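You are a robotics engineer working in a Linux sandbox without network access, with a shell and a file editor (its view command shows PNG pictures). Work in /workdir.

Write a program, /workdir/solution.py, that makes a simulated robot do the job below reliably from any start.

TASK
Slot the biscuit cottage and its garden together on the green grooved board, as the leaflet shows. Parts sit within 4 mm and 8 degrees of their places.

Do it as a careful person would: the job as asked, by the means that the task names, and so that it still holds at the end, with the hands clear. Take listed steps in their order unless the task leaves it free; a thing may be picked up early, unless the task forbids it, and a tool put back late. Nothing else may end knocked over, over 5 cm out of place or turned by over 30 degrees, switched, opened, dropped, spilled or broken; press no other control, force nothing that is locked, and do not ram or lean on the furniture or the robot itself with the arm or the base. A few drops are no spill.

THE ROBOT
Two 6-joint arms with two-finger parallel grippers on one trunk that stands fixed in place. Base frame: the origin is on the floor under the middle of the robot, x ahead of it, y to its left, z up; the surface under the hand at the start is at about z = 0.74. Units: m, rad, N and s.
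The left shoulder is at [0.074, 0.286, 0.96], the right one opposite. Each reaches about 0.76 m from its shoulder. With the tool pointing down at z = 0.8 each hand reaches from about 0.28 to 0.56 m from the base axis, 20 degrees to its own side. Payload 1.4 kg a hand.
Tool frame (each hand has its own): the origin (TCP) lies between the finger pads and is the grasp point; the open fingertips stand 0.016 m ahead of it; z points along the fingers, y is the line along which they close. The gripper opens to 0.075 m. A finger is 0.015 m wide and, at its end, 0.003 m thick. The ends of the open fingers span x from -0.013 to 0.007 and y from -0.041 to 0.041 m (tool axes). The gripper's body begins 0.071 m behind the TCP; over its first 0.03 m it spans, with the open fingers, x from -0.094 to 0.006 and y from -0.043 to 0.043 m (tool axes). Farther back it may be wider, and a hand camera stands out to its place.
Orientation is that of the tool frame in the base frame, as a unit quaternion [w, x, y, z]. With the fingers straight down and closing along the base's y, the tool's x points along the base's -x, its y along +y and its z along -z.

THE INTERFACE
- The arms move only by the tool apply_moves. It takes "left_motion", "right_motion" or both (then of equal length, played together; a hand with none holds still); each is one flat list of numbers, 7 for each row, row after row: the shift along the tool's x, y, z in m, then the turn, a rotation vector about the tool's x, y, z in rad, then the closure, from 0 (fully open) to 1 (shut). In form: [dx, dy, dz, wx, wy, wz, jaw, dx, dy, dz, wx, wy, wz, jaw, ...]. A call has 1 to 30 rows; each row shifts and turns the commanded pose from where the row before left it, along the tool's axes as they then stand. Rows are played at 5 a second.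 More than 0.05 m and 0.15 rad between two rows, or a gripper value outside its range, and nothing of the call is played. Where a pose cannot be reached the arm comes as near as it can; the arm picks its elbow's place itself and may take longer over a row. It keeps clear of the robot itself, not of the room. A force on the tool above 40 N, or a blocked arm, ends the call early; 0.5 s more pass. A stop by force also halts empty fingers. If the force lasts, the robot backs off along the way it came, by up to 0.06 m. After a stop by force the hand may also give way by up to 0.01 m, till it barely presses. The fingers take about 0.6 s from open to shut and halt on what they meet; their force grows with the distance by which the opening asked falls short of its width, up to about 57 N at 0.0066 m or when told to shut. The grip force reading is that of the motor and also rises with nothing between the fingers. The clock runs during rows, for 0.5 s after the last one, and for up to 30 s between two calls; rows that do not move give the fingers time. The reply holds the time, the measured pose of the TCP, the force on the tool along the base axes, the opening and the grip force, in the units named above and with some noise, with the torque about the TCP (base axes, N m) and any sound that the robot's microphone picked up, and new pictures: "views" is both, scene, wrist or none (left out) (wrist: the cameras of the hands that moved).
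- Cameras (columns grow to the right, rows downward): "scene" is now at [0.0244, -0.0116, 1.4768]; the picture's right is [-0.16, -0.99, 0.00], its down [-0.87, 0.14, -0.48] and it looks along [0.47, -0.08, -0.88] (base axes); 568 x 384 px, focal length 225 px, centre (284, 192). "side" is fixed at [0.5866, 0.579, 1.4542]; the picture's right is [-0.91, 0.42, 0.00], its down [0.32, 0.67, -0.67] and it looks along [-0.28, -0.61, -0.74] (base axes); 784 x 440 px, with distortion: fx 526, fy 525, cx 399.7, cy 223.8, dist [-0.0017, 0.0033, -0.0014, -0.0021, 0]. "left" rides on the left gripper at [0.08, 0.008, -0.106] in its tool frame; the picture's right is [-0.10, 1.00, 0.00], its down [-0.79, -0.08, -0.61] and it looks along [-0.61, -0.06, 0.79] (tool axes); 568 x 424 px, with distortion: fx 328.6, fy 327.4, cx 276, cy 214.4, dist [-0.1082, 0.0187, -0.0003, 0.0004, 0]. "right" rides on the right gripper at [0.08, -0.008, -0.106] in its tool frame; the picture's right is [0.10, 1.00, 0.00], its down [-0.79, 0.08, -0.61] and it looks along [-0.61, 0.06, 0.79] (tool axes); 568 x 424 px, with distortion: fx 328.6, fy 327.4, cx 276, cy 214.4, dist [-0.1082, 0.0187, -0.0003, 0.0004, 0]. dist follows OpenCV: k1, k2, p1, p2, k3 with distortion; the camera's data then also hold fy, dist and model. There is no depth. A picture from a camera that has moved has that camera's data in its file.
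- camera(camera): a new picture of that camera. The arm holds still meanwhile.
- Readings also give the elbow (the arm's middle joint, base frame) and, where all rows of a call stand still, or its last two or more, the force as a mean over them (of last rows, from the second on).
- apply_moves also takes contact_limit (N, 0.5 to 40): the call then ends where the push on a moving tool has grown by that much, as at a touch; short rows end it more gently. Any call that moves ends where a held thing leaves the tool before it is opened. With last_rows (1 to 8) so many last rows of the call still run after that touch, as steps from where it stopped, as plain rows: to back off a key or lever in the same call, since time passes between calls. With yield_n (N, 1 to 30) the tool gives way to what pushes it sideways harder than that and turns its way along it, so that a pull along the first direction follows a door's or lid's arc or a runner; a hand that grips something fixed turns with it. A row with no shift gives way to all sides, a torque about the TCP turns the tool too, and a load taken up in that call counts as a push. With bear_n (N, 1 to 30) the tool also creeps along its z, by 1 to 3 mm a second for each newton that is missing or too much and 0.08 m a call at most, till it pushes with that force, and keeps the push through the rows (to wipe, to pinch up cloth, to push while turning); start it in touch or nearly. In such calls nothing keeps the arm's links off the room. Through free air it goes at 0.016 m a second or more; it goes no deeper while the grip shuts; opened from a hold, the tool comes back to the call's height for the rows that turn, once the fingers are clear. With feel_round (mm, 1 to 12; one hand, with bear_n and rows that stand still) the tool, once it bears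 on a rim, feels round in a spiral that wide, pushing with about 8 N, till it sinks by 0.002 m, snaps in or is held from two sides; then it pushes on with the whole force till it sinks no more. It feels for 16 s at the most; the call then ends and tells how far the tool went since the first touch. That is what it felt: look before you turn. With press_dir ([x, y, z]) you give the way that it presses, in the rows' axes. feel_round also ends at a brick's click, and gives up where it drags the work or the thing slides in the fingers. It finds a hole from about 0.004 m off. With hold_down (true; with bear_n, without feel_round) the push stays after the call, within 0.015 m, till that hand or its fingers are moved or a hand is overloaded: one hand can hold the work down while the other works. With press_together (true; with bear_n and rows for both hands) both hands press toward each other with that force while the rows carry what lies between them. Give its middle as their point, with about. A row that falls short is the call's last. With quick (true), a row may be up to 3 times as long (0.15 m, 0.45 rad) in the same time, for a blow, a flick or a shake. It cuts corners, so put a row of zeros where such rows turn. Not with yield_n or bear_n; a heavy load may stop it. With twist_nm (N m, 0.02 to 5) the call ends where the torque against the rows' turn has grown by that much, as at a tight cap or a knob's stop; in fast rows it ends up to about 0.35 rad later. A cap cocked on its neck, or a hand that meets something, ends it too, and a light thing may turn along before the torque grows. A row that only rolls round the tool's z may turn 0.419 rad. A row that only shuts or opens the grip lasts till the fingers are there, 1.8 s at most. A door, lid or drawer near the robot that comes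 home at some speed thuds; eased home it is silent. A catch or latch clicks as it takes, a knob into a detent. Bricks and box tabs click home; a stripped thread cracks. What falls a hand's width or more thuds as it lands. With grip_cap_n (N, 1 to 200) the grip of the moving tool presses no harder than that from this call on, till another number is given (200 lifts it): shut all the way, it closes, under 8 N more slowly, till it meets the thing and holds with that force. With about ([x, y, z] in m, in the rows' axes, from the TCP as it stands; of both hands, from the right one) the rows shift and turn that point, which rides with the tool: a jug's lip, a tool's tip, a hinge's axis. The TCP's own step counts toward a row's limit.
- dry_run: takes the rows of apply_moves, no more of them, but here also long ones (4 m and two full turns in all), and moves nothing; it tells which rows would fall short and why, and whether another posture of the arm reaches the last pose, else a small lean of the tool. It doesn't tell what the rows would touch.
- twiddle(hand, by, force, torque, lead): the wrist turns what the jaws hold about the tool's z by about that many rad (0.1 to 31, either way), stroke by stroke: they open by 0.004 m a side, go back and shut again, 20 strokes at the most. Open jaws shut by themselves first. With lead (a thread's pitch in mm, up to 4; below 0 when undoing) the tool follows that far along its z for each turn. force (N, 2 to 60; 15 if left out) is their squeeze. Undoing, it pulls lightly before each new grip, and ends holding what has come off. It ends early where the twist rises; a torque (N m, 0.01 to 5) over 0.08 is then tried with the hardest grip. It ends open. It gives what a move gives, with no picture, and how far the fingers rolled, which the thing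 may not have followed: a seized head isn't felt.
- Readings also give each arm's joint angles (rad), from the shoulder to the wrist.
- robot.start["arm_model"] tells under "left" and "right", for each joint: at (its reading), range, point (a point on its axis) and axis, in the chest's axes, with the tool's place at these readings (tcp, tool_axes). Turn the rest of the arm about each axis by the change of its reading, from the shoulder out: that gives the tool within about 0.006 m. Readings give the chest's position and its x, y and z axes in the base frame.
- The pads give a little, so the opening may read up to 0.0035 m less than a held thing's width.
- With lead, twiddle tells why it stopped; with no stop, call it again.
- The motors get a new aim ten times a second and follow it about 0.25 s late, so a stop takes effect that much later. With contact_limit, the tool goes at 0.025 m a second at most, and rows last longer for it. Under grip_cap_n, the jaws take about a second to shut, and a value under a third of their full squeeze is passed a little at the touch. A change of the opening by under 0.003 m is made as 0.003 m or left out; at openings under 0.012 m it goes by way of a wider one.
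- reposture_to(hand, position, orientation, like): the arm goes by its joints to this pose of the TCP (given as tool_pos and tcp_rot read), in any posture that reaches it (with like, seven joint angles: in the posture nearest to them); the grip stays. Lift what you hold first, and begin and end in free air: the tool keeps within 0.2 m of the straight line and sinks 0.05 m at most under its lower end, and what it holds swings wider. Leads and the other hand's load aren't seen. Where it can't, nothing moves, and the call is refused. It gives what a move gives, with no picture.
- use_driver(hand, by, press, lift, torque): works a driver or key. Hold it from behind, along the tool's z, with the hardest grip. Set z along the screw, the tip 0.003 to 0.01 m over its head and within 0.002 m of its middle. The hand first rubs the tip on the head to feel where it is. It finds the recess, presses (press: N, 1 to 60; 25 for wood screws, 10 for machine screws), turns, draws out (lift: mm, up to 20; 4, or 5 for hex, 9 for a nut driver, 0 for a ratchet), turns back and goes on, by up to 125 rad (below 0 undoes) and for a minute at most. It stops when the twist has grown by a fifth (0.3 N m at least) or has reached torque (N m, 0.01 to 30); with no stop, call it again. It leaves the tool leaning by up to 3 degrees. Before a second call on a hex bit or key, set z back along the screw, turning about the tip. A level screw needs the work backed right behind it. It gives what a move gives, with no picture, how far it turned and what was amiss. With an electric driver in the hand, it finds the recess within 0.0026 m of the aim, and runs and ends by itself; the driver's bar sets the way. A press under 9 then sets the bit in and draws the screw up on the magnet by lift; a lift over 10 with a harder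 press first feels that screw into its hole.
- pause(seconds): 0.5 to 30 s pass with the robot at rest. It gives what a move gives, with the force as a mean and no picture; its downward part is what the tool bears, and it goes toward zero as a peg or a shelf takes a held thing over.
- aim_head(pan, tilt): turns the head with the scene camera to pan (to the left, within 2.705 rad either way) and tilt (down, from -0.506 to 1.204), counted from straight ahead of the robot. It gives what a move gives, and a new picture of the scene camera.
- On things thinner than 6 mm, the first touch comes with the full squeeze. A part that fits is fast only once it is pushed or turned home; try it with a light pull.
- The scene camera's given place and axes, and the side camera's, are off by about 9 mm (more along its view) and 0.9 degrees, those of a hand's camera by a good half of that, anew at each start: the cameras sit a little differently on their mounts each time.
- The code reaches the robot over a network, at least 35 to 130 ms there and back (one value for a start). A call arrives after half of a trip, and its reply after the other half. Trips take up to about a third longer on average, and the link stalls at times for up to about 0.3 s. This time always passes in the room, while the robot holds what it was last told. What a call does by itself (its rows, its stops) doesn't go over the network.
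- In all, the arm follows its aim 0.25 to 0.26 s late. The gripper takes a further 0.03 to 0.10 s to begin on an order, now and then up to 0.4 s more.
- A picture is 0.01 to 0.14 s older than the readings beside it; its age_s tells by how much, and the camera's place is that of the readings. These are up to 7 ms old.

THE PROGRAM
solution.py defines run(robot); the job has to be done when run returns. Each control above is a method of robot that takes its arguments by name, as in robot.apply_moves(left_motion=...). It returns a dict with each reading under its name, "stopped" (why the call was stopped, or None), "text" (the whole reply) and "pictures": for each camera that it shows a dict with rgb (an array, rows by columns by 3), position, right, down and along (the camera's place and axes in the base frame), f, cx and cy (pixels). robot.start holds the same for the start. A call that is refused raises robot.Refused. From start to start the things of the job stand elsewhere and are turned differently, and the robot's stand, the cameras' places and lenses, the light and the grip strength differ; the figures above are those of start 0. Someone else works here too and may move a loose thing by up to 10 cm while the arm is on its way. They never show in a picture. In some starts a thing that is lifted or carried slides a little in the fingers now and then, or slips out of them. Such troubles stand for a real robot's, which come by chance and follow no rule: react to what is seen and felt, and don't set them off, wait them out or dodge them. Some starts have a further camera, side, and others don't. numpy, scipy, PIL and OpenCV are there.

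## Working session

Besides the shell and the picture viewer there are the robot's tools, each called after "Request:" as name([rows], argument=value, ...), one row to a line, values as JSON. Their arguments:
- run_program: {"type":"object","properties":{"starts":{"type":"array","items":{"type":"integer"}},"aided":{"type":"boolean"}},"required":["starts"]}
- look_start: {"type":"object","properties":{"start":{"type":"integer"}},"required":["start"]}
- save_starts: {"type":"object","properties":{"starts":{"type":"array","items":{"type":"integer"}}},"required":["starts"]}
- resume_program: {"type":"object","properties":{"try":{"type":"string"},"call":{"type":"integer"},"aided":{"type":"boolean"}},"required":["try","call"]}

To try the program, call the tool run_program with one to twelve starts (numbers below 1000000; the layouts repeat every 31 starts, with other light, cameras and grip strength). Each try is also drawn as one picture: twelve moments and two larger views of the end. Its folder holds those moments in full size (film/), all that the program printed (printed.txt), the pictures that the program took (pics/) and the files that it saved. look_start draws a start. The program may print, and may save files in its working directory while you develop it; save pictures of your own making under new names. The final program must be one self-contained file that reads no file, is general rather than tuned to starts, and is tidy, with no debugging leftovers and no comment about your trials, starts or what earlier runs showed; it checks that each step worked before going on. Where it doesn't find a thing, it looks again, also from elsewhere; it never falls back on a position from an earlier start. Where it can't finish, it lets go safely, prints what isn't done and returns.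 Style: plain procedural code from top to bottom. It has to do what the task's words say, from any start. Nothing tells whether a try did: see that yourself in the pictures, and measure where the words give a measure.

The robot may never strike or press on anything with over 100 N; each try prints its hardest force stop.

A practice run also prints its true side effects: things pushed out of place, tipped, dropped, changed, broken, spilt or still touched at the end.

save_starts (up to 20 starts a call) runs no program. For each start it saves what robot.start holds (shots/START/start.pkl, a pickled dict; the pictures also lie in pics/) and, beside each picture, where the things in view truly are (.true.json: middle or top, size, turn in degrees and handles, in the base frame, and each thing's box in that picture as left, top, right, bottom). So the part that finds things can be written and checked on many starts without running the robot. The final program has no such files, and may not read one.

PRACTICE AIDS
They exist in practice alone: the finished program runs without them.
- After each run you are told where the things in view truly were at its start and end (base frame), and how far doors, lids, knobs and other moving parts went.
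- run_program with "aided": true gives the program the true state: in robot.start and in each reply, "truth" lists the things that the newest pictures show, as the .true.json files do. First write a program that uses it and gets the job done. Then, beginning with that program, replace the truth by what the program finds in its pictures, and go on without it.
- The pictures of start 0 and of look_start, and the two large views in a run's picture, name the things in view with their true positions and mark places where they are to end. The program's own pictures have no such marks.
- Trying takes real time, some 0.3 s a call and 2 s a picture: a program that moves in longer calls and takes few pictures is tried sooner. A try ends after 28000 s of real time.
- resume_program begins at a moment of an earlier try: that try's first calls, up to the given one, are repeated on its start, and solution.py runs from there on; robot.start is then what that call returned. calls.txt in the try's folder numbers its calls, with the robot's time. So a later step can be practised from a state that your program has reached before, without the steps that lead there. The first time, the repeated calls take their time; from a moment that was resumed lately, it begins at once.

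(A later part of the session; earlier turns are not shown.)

```bash
cd /workdir && wc -l src/*.py && cat src/a_head.py src/b_solids.py src/c_shapes.py
```

```text
   56 src/a_head.py
  153 src/b_solids.py
   71 src/c_shapes.py
   83 src/d_arm.py
  169 src/e_vision.py
  199 src/f_world.py
  226 src/g_plan.py
  167 src/h_move.py
  236 src/i_look.py
  317 src/j_job.py
   46 src/k_run.py
 1723 total
"""Slots the biscuit cottage and its garden together on the grooved board."""
import cv2
import numpy as np
from scipy.spatial import ConvexHull, cKDTree
from scipy.spatial.transform import Rotation

MM = 0.001
DEG = np.pi / 180
TABLE_Z = 0.74
HANDS = ("left", "right")


# ---------------------------------------------------------------- poses (4 x 4)

def shift(x=0.0, y=0.0, z=0.0):
    pose = np.eye(4)
    pose[:3, 3] = x, y, z
    return pose


def turn(x=0.0, y=0.0, z=0.0):
    pose = np.eye(4)
    pose[:3, :3] = cv2.Rodrigues(np.array([x, y, z], float))[0]
    return pose


def from_six(six):
    return shift(*six[:3]) @ turn(*six[3:])


def to_six(pose):
    return np.r_[pose[:3, 3], Rotation.from_matrix(pose[:3, :3]).as_rotvec()]


def inv(pose):
    back = np.eye(4)
    back[:3, :3] = pose[:3, :3].T
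    back[:3, 3] = -pose[:3, :3].T @ pose[:3, 3]
    return back


def carry(pose, points):
    return points @ pose[:3, :3].T + pose[:3, 3]


def adjoint(pose):
    """Takes a small motion (shift, turn) from the pose's own axes to the outer ones."""
    matrix = np.kron(np.eye(2), pose[:3, :3])
    matrix[:3, 3:] = np.cross(pose[:3, 3], pose[:3, :3].T).T
    return matrix


def unit(vectors):
    return vectors / np.maximum(np.linalg.norm(vectors, axis=-1, keepdims=True), 1e-12)


# ---------------------------------------------------------------- solids

PAINTS = {
    "mat": (215, 210, 200), "rack": (205, 204, 200), "lawn": (140, 185, 115),
    "rail": (165, 215, 135), "pond": (65, 175, 170), "path": (230, 212, 175),
    "biscuit": (170, 105, 55), "leaf": (115, 160, 60), "fir": (45, 105, 60),
    "red": (190, 45, 45), "yellow": (205, 175, 55), "pink": (228, 140, 155),
    "finger": (55, 55, 55),
}
PAINT = {name: i for i, name in enumerate(PAINTS)}
RGB = np.array(list(PAINTS.values()), float)
UPRIGHT = turn(x=90 * DEG)


def rectangle(x, y, length, width):
    return np.array([(-1, -1), (1, -1), (1, 1), (-1, 1)]) * (length / 2, width / 2) + (x, y)


def ellipse(x, y, a, b, count=36):
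    angle = np.arange(count) * 2 * np.pi / count
    return np.c_[x + a * np.cos(angle), y + b * np.sin(angle)]


def mirrored(half):
    """The whole outline from its right half, listed from the foot to the top."""
    half = np.array(half, float)
    return np.r_[half, half[half[:, 0] > 0][::-1] * (-1, 1)]


def spaced(a, b, step):
    count = max(1, round(np.linalg.norm(b - a) / step))
    return a + (b - a) * ((np.arange(count)[:, None] + 0.5) / count)


def within_outline(a, b, uv):
    u, v = uv[:, :1], uv[:, 1:2]
    slope = (b[:, 0] - a[:, 0]) / (b[:, 1] - a[:, 1] + 1e-15)
    crossed = ((a[:, 1] > v) != (b[:, 1] > v)) & (u < a[:, 0] + (v - a[:, 1]) * slope)
    return crossed.sum(1) % 2 == 1


def prism(loops, low, high, face, side, frame=np.eye(4), step=3.0):
    """An outline (anticlockwise, then holes clockwise; mm) drawn out from low to high.

    Its edge points are what pictures are matched with; its skin is what the hands keep clear of."""
    loops = [np.array(loop, float) * MM for loop in loops]
    low, high, step = low * MM, high * MM, step * MM
    a = np.concatenate(loops)
    b = np.concatenate([np.roll(loop, -1, 0) for loop in loops])
    way = unit(b - a)
    before = unit(a - np.concatenate([np.roll(loop, 1, 0) for loop in loops]))
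    levels = (low, high) if high - low > MM else (high,)
    lines = [(np.r_[p, z], np.r_[q, z]) for p, q in zip(a, b) for z in levels]
    lines += [(np.r_[p, low], np.r_[p, high]) for p in a[(way * before).sum(1) < 0.85] if len(levels) == 2]
    runs = [spaced(p, q, step) for p, q in lines]
    tangents = np.concatenate([np.tile(unit(q - p), (len(run), 1)) for run, (p, q) in zip(runs, lines)])
    points = np.concatenate(runs)
    grid = np.mgrid[a[:, 0].min():a[:, 0].max():0.004, a[:, 1].min():a[:, 1].max():0.004].reshape(2, -1).T
    grid = grid[within_outline(a, b, grid)]
    skin = np.concatenate([points] + [np.c_[grid, np.full(len(grid), z)] for z in levels])
    return {"frame": frame, "a": a, "b": b, "out": np.c_[way[:, 1], -way[:, 0]],
            "box": np.array([np.r_[a.min(0), low], np.r_[a.max(0), high]]),
            "face": PAINT[face], "side": PAINT[side], "skin": carry(frame, skin),
            "points": carry(frame, points), "tangents": tangents @ frame[:3, :3].T, "normals": 0 * points}


def lump(corners, paint, step):
    """The convex body round these corners (mm), with a skin of points this far apart."""
    corners = np.array(corners, float) * MM
    hull = ConvexHull(corners)
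    skin = np.concatenate([spaced(p, c, step * MM / 2) for a, b, c in corners[hull.simplices]
                           for p in spaced(a, b, step * MM / 2)])
    skin = np.r_[corners, skin]
    skin = skin[np.unique(np.round(skin / (step * MM)), axis=0, return_index=True)[1]]
    none = np.zeros((0, 3))
    return {"frame": np.eye(4), "planes": np.unique(hull.equations.round(7), axis=0), "face": PAINT[paint],
            "box": np.array([corners.min(0), corners.max(0)]), "skin": skin, "pad": (0.6 * step - 1.8) * MM,
            "points": none, "tangents": none, "normals": none}


def dome(profile, paint):
    """A round body from its (radius, height) profile; its outline in a picture depends on the view."""
    profile = np.array(profile, float)
    solid = lump([(x, y, z) for radius, z in profile for x, y in ellipse(0, 0, radius, radius, 20)], paint, 4)
    ring = ellipse(0, 0, 1, 1, 30)
    points = [np.c_[ring * profile[0, 0], np.zeros(len(ring))]]
    tangents, normals = [np.c_[ring[:, ::-1] * (-1, 1), np.zeros(len(ring))]], [0 * points[0]]
    for a, b in zip(profile, profile[1:]):
        up, out = unit(b - a) * (-1, 1)
        for radius, z in spaced(a, b, 2.5):
            points.append(np.c_[ring * radius, np.full(len(ring), z)])
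            normals.append(np.c_[ring * out, np.full(len(ring), up)])
            tangents.append(0 * points[0])
    return dict(solid, points=np.concatenate(points) * MM, tangents=np.concatenate(tangents),
                normals=np.concatenate(normals))


def hit_prism(solid, eye, rays):
    a, b, out = solid["a"], solid["b"], solid["out"]
    low, high = solid["box"][:, 2]
    front = ((eye[:2] - a) * out).sum(1)
    rate = rays[:, :2] @ out.T
    far = -front / np.minimum(rate, -1e-12)
    along = ((eye[:2] - a) * (b - a)).sum(1) + far * (rays[:, :2] @ (b - a).T)
    level = eye[2] + far * rays[:, 2:]
    met = (front > 0) & (along >= 0) & (along <= ((b - a) ** 2).sum(1)) & (level >= low) & (level <= high)
    far = np.where(met & (rate < 0), far, np.inf)
    normal = np.c_[out[far.argmin(1)], np.zeros(len(rays))]
    far = far.min(1)
    paint = np.full(len(rays), solid["side"])
    if not low <= eye[2] <= high:
        cap = (np.clip(eye[2], low, high) - eye[2]) / rays[:, 2]
        met = (cap > 0) & within_outline(a, b, eye[:2] + cap[:, None] * rays[:, :2])
        far[met], paint[met], normal[met] = cap[met], solid["face"], (0, 0, np.sign(eye[2] - high))
    return far, paint, normal


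def hit_lump(solid, eye, rays):
    planes = solid["planes"]
    rate = rays @ planes[:, :3].T + 1e-15
    far = -(planes[:, :3] @ eye + planes[:, 3]) / rate
    enter = np.where(rate < 0, far, -np.inf)
    leave = np.where(rate > 0, far, np.inf).min(1)
    far = np.where((enter.max(1) < leave) & (leave > 0), enter.max(1), np.inf)
    return far, np.full(len(rays), solid["face"]), planes[enter.argmax(1), :3]


def cast(bodies, eye, rays):
    """Distance, paint, surface normal and body number of what each ray meets first."""
    far = np.where(rays[:, 2] < 0, (TABLE_Z - 0.01 - eye[2]) / np.minimum(rays[:, 2], -1e-9), 9.0)
    paint = np.full(len(rays), PAINT["mat"])
    normal = np.tile((0.0, 0.0, 1.0), (len(rays), 1))
    owner = np.full(len(rays), -1)
    for number, body in enumerate(bodies):
        for solid in body["solids"]:
            frame = body["pose"] @ solid["frame"]
            start = carry(inv(frame), eye)
            to_middle = frame[:3, :3] @ (solid["box"].mean(0) - start)
            radius = np.linalg.norm(solid["box"][1] - solid["box"][0]) / 2
            near = np.flatnonzero(to_middle @ to_middle - (rays @ to_middle) ** 2 < radius ** 2)
            local = rays[near] @ frame[:3, :3] + 1e-15
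            slabs = (solid["box"][:, None] + [[[-1e-6]], [[1e-6]]] - start) / local
            inside = slabs.min(0).max(1) < slabs.max(0).min(1)
            if inside.any():
                near = near[inside]
                t, p, n = (hit_lump if "planes" in solid else hit_prism)(solid, start, local[inside])
                first = t < far[near]
                near = near[first]
                far[near], paint[near], owner[near] = t[first], p[first], number
                normal[near] = n[first] @ frame[:3, :3].T
    return far, paint, normal, owner


# ---------------------------------------------------------------- the kit (mm)
# A standing biscuit has x along it, y through it and z up from the middle of its foot.

LAWN_TOP, RACK_TOP, RAIL = 5, 8, 9
SLOPE = np.arctan2(38, 56)
SLOPE_FRAME = shift(z=100 * MM) @ turn(y=SLOPE) @ shift(x=42.5 * MM)
TAB = carry(SLOPE_FRAME, np.array([(7, 0, 0), (7, 0, 9), (4, 0, 13), (-4, 0, 13), (-7, 0, 9), (-7, 0, 0)]) * MM)
TIERS = [(34, 0), (34, 10), (36, 18), (23, 36), (29, 36), (17, 58), (21.5, 58)]
HALF_OUTLINES = {
    "wall": [(54, 0), (54, 60), (41.6, 60), (39.6, 57), (39.6, 30.5), (30.4, 30.5), (30.4, 57), (28.4, 60)],
    "gable": [(27, 0), (27, 11), (31.4, 17), (31.4, 31), (40.6, 31), (40.6, 17), (45, 11), (45, 0), (56, 0), (56, 62),
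              *(TAB[:, ::2] / MM), (3.8, 97.4), (3.8, 115.5), (2.3, 118)],
    "cleft tree": TIERS + [(13, 72), (6.6, 72), (4.6, 69), (4.6, 38)],
    "pointed tree": [(4.6, 39), (4.6, 17), (9, 11), (9, 0)] + TIERS + [(0, 90)],
    "toadstool": [(11, 0), (11, 10), (9, 24), (22, 24), (20.3, 33.2), (15.6, 41), (8.4, 46.2), (0, 48)],
    "frog": [(22, 0), (22, 11), (27, 19.5), (19, 26.5), (21, 38.5), (18.5, 50), (14, 54), (8.5, 53.5), (4, 48.5),
             (0, 47.5)],
    "gate": [(22, 0), (22, 30), (20.3, 36.1), (15.6, 41.3), (8.4, 44.8), (0, 46)],
    "fence": [(34, 0), (34, 30), (25.5, 38), (17, 30), (8.5, 38), (0, 30)],
}
ICING = {"cleft tree": "leaf", "pointed tree": "fir", "toadstool": "red", "frog": "leaf", "gate": "yellow"}
GROOVE_LENGTH = {"wall": 115.1, "gable": 119.2, "cleft tree": 75.2, "pointed tree": 75.2, "toadstool": 29.2,
                 "frog": 51.3, "gate": 51.3, "fence": 75.2}

# Kind, x, y and heading in degrees of each groove.
BOARD_GROOVES = [("cleft tree", 82, 55.5, 0), ("wall", -81, 35.5, 90), ("wall", -9, 35.5, 90),
                 ("toadstool", -85, -52.5, 0), ("frog", 62, -34.5, 0), ("gate", 0, -91.5, 0),
                 ("fence", -132, -39.5, 90), ("fence", 132, -39.5, 90), ("fence", -72, -91.5, 0), ("fence", 72, -91.5, 0)]
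RACK_GROOVES = {
    "house rack": [("wall", 0, -63, 0), ("wall", 0, -21, 0), ("gable", 0, 21, 0), ("gable", 0, 63, 0)],
    "garden rack": [("fence", -46, -90, 0), ("fence", 46, -90, 0), ("fence", -46, -45, 0), ("fence", 46, -45, 0),
                    ("gate", -46, 0, 0), ("toadstool", 46, 0, 0), ("frog", -46, 45, 0), ("cleft tree", 46, 45, 0),
                    ("pointed tree", -46, 90, 0)],
}
PATH = [(-54, -5.5), (-45.7, -43.6), (-14.2, -65.1), (-8.6, -95), (9.9, -93), (2.3, -54.6), (-30, -32.6), (-36.6, -1.7)]


def spot(x, y, z, heading):
    return shift(x * MM, y * MM, z * MM) @ turn(z=heading * DEG)


def grooved_plate(length, width, top, grooves, paint, rail_paint):
    return [prism([rectangle(0, 0, length, width)], 0, top, paint, paint, step=4)] + [
        prism([rectangle(0, 0, GROOVE_LENGTH[kind], 14.7)], 0, RAIL, rail_paint, paint, spot(x, y, top, heading), 4)
        for kind, x, y, heading in grooves]


SHAPES = {kind: [prism([mirrored(half)], -4, 4, ICING.get(kind, "biscuit"), "biscuit", UPRIGHT, 2.5)]
          for kind, half in HALF_OUTLINES.items()}
SHAPES["roof"] = [prism([rectangle(0, 0, 112, 58), rectangle(-35, 0, 10, 15.6)[::-1], rectangle(35, 0, 10, 15.6)[::-1]],
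                        0, 8, "pink", "biscuit")]
SHAPES["gumdrop"] = [dome([(12.2, 0), (12.1, 5), (11.7, 10), (10.5, 14.5), (8.7, 18.5), (5, 21.2), (1, 22)], "red")]
SHAPES["house rack"] = grooved_plate(132, 160, RACK_TOP, RACK_GROOVES["house rack"], "rack", "rack")
SHAPES["garden rack"] = grooved_plate(182, 216, RACK_TOP, RACK_GROOVES["garden rack"], "rack", "rack")
SHAPES["board"] = grooved_plate(290, 215, LAWN_TOP, BOARD_GROOVES, "lawn", "rail") + [
    prism([ellipse(65.4, -43.5, 42.2, 33.5, 60)], LAWN_TOP, LAWN_TOP + 0.05, "pond", "pond"),
    prism([PATH], LAWN_TOP, LAWN_TOP + 0.05, "path", "path")]
SKINS = {kind: np.concatenate([solid["skin"] for solid in solids]) for kind, solids in SHAPES.items()}

# Where the parts belong in the board's frame, and the order of the leaflet's steps.
HOUSE = spot(-45, 35.5, LAWN_TOP, 0)
PLACES = {kind: [spot(x, y, LAWN_TOP, heading) for k, x, y, heading in BOARD_GROOVES if k == kind]
          for kind, *_ in BOARD_GROOVES}
PLACES["pointed tree"] = [PLACES["cleft tree"][0] @ turn(z=90 * DEG)]
PLACES["gable"] = [HOUSE @ shift(y=y * MM) for y in (-35, 35)]
PLACES["roof"] = [HOUSE @ turn(z=side) @ SLOPE_FRAME @ turn(z=90 * DEG) for side in (0, np.pi)]
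PLACES["gumdrop"] = [gable @ shift(z=108.5 * MM) for gable in PLACES["gable"]]
COVERED = ("cleft tree", "wall", "gable")
ORDER = ["cleft tree", "wall", "pointed tree", "gable", "roof", "toadstool", "frog", "gumdrop", "gate", "fence"]
```

```bash
cd /workdir && cat src/d_arm.py src/e_vision.py
```

```text
# ---------------------------------------------------------------- the arms' geometry

SHOULDER = {"left": shift(0.06, 0.3, 0.96), "right": shift(0.06, -0.3, 0.96)}
UPPER, FORE, KINK, WRIST, HAND, CRANK, OUTSET = 0.264, 0.2522, 0.2402, 0.074, 0.1663, 0.044, 0.02
JOINT_AXES = (2, 1, 1, 1, 2, 2)
JOINT_LOW = np.array([-2.5, -1.536, 0.45, -1.536, -1.536, -2.059])
JOINT_HIGH = np.array([2.5, 2.059, 3.054, 1.536, 1.536, 2.059])
DOWN = turn(y=np.pi)
FULL_OPENING, FINGERTIP = 0.075, 0.015


def box_corners(xs, ys, zs):
    return [(x, y, z) for x in xs for y in ys for z in zs]


def finger(side):
    """One finger, from its inner face outward; each section is (z, x of its back, thickness)."""
    sections = [[(x, side * y, z) for x in (back, 6) for y in (0, thickness)]
                for z, back, thickness in ((15, -7, 3), (-15, -33, 9), (-37, -57, 18), (-53, -96, 28), (-72, -96, 28))]
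    return [lump(sections[0] + sections[1], "finger", 3), lump(sections[1] + sections[2], "finger", 6),
            lump(sections[2] + sections[3] + sections[4], "finger", 10)]


FINGERS = {side: finger(side) for side in (-1, 1)}
PALM = [lump(box_corners((-96, 6), (-45, 45), (-100, -62)), "finger", 12),
        lump([(x, y, z) for x, y in ellipse(-44, 0, 33, 33, 8) for z in (-100, -205)], "finger", 16)]
HAND_CAMERA = [lump(box_corners((66, 110), (-26, 26), (-138, -96)), "finger", 12),
               lump(box_corners((-10, 66), (-10, 10), (-132, -114)), "finger", 14)]
LINKS = {2: [lump([(x, y, z + 0.245 * x) for x in (0, 245) for y, z in ellipse(0, 0, 42, 42, 6)], "finger", 30)],
         3: [lump(box_corners((-35, 110), (-36, 36), (-40, 75)), "finger", 24)]}


def joints_for(shoulder, tool):
    """The six joint angles (elbow up) for this tool pose; a pose out of reach gives a straight elbow."""
    x_axis, z_axis = tool[:3, 0], tool[:3, 2]
    wrist = tool[:3, 3] - CRANK * x_axis - HAND * z_axis - shoulder[:3, 3]
    pan = np.arctan2(wrist[1], wrist[0])
    outward, aside = np.array([np.cos(pan), np.sin(pan), 0]), np.array([-np.sin(pan), np.cos(pan), 0])
    pitch = np.arctan2(-z_axis[2], z_axis @ outward)
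    out = np.hypot(wrist[0], wrist[1]) - OUTSET - WRIST * np.cos(pitch)
    up = wrist[2] + WRIST * np.sin(pitch)
    span = np.hypot(out, up)
    lift = np.arctan2(out, up) - np.arccos(min((UPPER ** 2 + span ** 2 - FORE ** 2) / (2 * UPPER * span), 1))
    elbow = KINK + np.arccos(np.clip((span ** 2 - UPPER ** 2 - FORE ** 2) / (2 * UPPER * FORE), -1, 1))
    x_unrolled = -np.sin(pitch) * outward - (0, 0, np.cos(pitch))
    y_unrolled = z_axis[[1, 2, 0]] * x_unrolled[[2, 0, 1]] - z_axis[[2, 0, 1]] * x_unrolled[[1, 2, 0]]
    roll = np.arctan2(y_unrolled @ x_axis, x_unrolled @ x_axis)
    yaw = np.arcsin(np.clip(z_axis @ aside, -1, 1))
    return np.array([pan, lift, elbow, pitch - lift - elbow + np.pi / 2, yaw, roll])


def leeway(joints):
    """How far the joints stay from the ends of their ranges (rad)."""
    return min((joints - JOINT_LOW).min(), (JOINT_HIGH - joints).min())


def links_at(shoulder, joints):
    """The frames of the six joints, and last the tool's."""
    pan, lift, elbow, pitch, yaw, roll = joints
    frames = [shoulder @ turn(z=pan)]
    for step in (shift(x=OUTSET) @ turn(y=lift),
                 shift(z=UPPER) @ turn(y=elbow - np.pi / 2),
                 shift(x=FORE * np.cos(KINK), z=FORE * np.sin(KINK)) @ turn(y=pitch),
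                 shift(x=WRIST) @ turn(z=yaw),
                 turn(y=np.pi / 2) @ turn(z=roll),
                 shift(x=CRANK, z=HAND)):
        frames.append(frames[-1] @ step)
    return frames


def arm_bodies(shoulder, joints, opening):
    """The fingers, palm, wrist, forearm and (last) camera as bodies."""
    links = links_at(shoulder, joints)
    return ([{"pose": links[-1] @ shift(y=side * opening / 2), "solids": FINGERS[side]} for side in (-1, 1)]
            + [{"pose": links[-1], "solids": PALM}]
            + [{"pose": links[number], "solids": solids} for number, solids in LINKS.items()]
            + [{"pose": links[-1], "solids": HAND_CAMERA}])


def skin_of(bodies):
    return np.concatenate([carry(body["pose"], solid["skin"]) for body in bodies for solid in body["solids"]])


# ---------------------------------------------------------------- fitting shapes to pictures

LOG_AXES = np.array([[1 / 3, 1, 0.5], [1 / 3, -1, 0.5], [1 / 3, 0, -1]])


def tones(rgb):
    """Log brightness and two log colour ratios; a colour cast only adds to them."""
    return np.log(np.asarray(rgb, np.float32) + 8) @ LOG_AXES.astype(np.float32)


def camera_pose(picture):
    pose = shift(*picture["position"])
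    pose[:3, :3] = Rotation.from_matrix(np.c_[picture["right"], picture["down"], picture["along"]]).as_matrix()
    return pose


def make_view(picture):
    rgb = cv2.GaussianBlur(picture["rgb"].astype(np.float32), (0, 0), 0.6)
    return {"pose": camera_pose(picture), "rgb": rgb, "tones": tones(rgb),
            "focal": np.array([picture["f"], picture.get("fy", picture["f"])]),
            "centre": np.array([picture["cx"], picture["cy"]]) - 0.5,
            "dist": np.array(picture.get("dist", np.zeros(5)), float)}


def project(view, points):
    """Pixels of these points; those behind the camera or far aside land outside the picture."""
    local = carry(inv(view["pose"]), points)
    x, y = np.clip(local[:, :2] / np.maximum(local[:, 2:], 1e-6), -2, 2).T
    k1, k2, p1, p2, k3 = view["dist"]
    r2 = x * x + y * y
    gain = 1 + r2 * (k1 + r2 * (k2 + r2 * k3))
    bent = np.c_[x * gain + 2 * p1 * x * y + p2 * (r2 + 2 * x * x),
                 y * gain + 2 * p2 * x * y + p1 * (r2 + 2 * y * y)]
    return np.where(local[:, 2:] > 0.01, bent * view["focal"] + view["centre"], -1e4)


def rays_through(view, pixels):
    flat = (np.asarray(pixels, float) - view["centre"]) / view["focal"]
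    flat = cv2.undistortPoints(flat.reshape(-1, 1, 2), np.eye(3), view["dist"])[:, 0]
    return unit(np.c_[flat, np.ones(len(flat))]) @ view["pose"][:3, :3].T


def in_picture(view, pixels, border):
    size = view["rgb"].shape[1::-1]
    return ((pixels > border) & (pixels < np.array(size) - 1 - border)).all(-1)


def sample(image, pixels):
    pixels = pixels.astype(np.float32)
    return cv2.remap(image, pixels[..., 0], pixels[..., 1], cv2.INTER_LINEAR, borderMode=cv2.BORDER_REPLICATE)


def visible_edges(view, movers, others, coarse=False):
    """Points on the movers' edges that the camera can see, with the change of tone across each."""
    solids = [(body["pose"], solid) for body in movers for solid in body["solids"]]
    points = np.concatenate([carry(pose, solid["points"]) for pose, solid in solids])
    tangents, normals = (np.concatenate([solid[key] @ pose[:3, :3].T for pose, solid in solids])
                         for key in ("tangents", "normals"))
    eye, bodies = view["pose"][:3, 3], movers + others
    sight = unit(points - eye)
    tangents = tangents + np.cross(normals, sight)
    index = np.flatnonzero(in_picture(view, project(view, points), 3) & (np.abs((normals * sight).sum(1)) < 0.11))
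    reach = np.linalg.norm(points[index] - eye, axis=1)
    index = index[cast(bodies, eye, sight[index])[0] > reach - 0.3 * MM]
    if len(index) == 0:
        return None
    points, tangents = points[index], tangents[index]
    pixels = project(view, points)
    run = project(view, points + tangents * MM) - pixels
    across = unit(run)[:, ::-1] * (1, -1)
    _, paint, normal, _ = cast(bodies, eye, rays_through(view, np.r_[pixels - 1.3 * across, pixels + 1.3 * across]))
    shade = 0.62 + 0.38 * normal[:, 2:]
    before, after = np.split(tones(RGB[paint] * np.maximum(shade, 0.45)), 2)
    step = after - before
    slant = np.linalg.norm(np.cross(tangents, sight[index]), axis=1)
    contrast = np.linalg.norm(step[:, 1:], axis=1) - 0.08 if coarse else np.linalg.norm(step, axis=1)
    keep = (contrast > 0.12) & (slant > 0.12)
    if keep.sum() < 6:
        return None
    blur = np.hypot(1, 0.4 * MM * view["focal"][0] / np.linalg.norm(points - eye, axis=1))
    return {"points": points[keep], "across": across[keep], "step": step[keep], "blur": blur[keep],
            "weight": np.clip(np.linalg.norm(run[keep], axis=1) / 1.5, 0.15, 1)}


def edge_response(view, edges, pixels, coarse):
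    """How well the picture shows each edge (first axis) at these pixels: about 1 for a clean match.

    A coarse search goes mostly by colour, which shadows and parallel creases do not imitate."""
    scale = np.array([0.15 if coarse else 0.67, 1, 1], np.float32)
    across = edges["across"][:, None] * (2.0 if coarse else 1.3)
    seen = (sample(view["tones"], pixels + across) - sample(view["tones"], pixels - across)) * scale
    step = edges["step"] * scale
    match = (seen * step[:, None]).sum(2) / np.maximum((step * step).sum(1), 0.03)[:, None]
    alike = (unit(seen) * unit(step)[:, None]).sum(2)
    return np.maximum(match, 0) * np.maximum(alike, 0) ** (4 if coarse else 2)


def best_slide(view, edges, span):
    """The shift in the picture (pixels) under which most edges match."""
    edges = {key: value[::len(value) // 500 + 1] for key, value in edges.items()}
    line = np.arange(-span, span + 0.1, 1.5)
    slides = np.stack(np.meshgrid(line, line), -1).reshape(-1, 2)
    match = np.minimum(edge_response(view, edges, project(view, edges["points"])[:, None] + slides, True), 0.6)
    score = (edges["weight"] @ match).reshape(len(line), -1)
    score = cv2.GaussianBlur(score, (0, 0), 0.8).ravel() * (1 - 0.15 * (slides ** 2).sum(1) / span ** 2)
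    return slides[score.argmax()]


def find_edges(view, edges, pixels, span):
    """The pixel of each edge in the picture, sought across it, and how clearly it shows."""
    offsets = np.arange(-span - 0.5, span + 0.6, 0.5)
    across = edges["across"][:, None]
    line = pixels[:, None] + offsets[:, None] * across
    match = edge_response(view, edges, line, span > 5) * in_picture(view, line, 2)
    peak = (match >= np.roll(match, 1, 1)) & (match >= np.roll(match, -1, 1))
    peak[:, [0, -1]] = False
    merit = peak * np.sqrt(np.minimum(match, 1.0)) * np.exp(-0.5 * (offsets / span) ** 2)
    rows, best = np.arange(len(line)), merit.argmax(1)
    clear = np.clip((match[rows, best] * peak[rows, best] - 0.12) / 0.35, 0, 1)
    near = np.arange(-1.5, 1.6, 0.25)
    line = line[rows, best][:, None] + near[:, None] * across
    slope = sample(view["rgb"], line + 0.6 * across) - sample(view["rgb"], line - 0.6 * across)
    slope = np.maximum((slope * unit(slope[:, 4:9].sum(1))[:, None]).sum(2), 0)
    top = np.maximum(slope - 0.7 * slope.max(1, keepdims=True), 0) + 1e-9
    return (line * top[..., None]).sum(1) / top.sum(1)[:, None], clear


def pixel_rates(view, points, across, frame):
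    """How far each edge point moves across its edge (pixels) as its body moves in this frame."""
    pixels = project(view, points)
    pull = np.stack([((project(view, points + d) - pixels) * across).sum(1) for d in np.eye(3) * 1e-5], 1) / 1e-5
    return np.c_[pull, np.cross(points - frame[:3, 3], pull)] @ np.kron(np.eye(2), frame[:3, :3])


def fit(view, movers, others, frame, prior):
    """The small motion, in frame, that brings the movers onto the picture.

    prior is the covariance of that motion. Returns it with the covariance that is left, the share
    of the edges that then match and their number; None where the movers are out of sight."""
    edges = visible_edges(view, movers, others)
    if edges is None:
        return None
    rates = pixel_rates(view, edges["points"], edges["across"], frame)
    doubt = 3 * np.sqrt(np.percentile(((rates @ prior) * rates).sum(1), 80))
    spans = [span for span in (30, 20, 12, 8, 4) if span < 1.5 * doubt] + [3, 2.5]
    stiffness, six = np.linalg.inv(prior), np.zeros(6)
    for span in [None] * int(doubt > 10) + spans:
        motion = frame @ from_six(six) @ inv(frame)
        moved = [dict(body, pose=motion @ body["pose"]) for body in movers]
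        edges = visible_edges(view, moved, others, span is None or span > 5) or visible_edges(view, moved, others)
        if edges is None:
            return None
        pixels = project(view, edges["points"])
        if span is None:
            found, clear, width = pixels + best_slide(view, edges, min(doubt, 48)), np.full(len(pixels), 0.1), 50
        else:
            (found, clear), width = find_edges(view, edges, pixels, span), np.maximum(span / 2, edges["blur"])
        home = carry(inv(motion), edges["points"])
        for _ in range(4):
            points = carry(frame @ from_six(six) @ inv(frame), home)
            miss = ((found - project(view, points)) * edges["across"]).sum(1)
            rates = pixel_rates(view, points, edges["across"], frame @ from_six(six))
            weight = edges["weight"] * clear / (edges["blur"] * (1 + (miss / width) ** 2)) ** 2
            normal = rates.T @ (rates * weight[:, None]) + stiffness
            six = six + np.linalg.solve(normal, rates.T @ (weight * miss) - stiffness @ six)
    share = edges["weight"] @ ((np.abs(miss) < 1.05 * edges["blur"]) * (clear > 0.2)) / edges["weight"].sum()
    return {"six": six, "cov": np.linalg.inv(normal), "share": share, "count": edges["weight"].sum()}
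```

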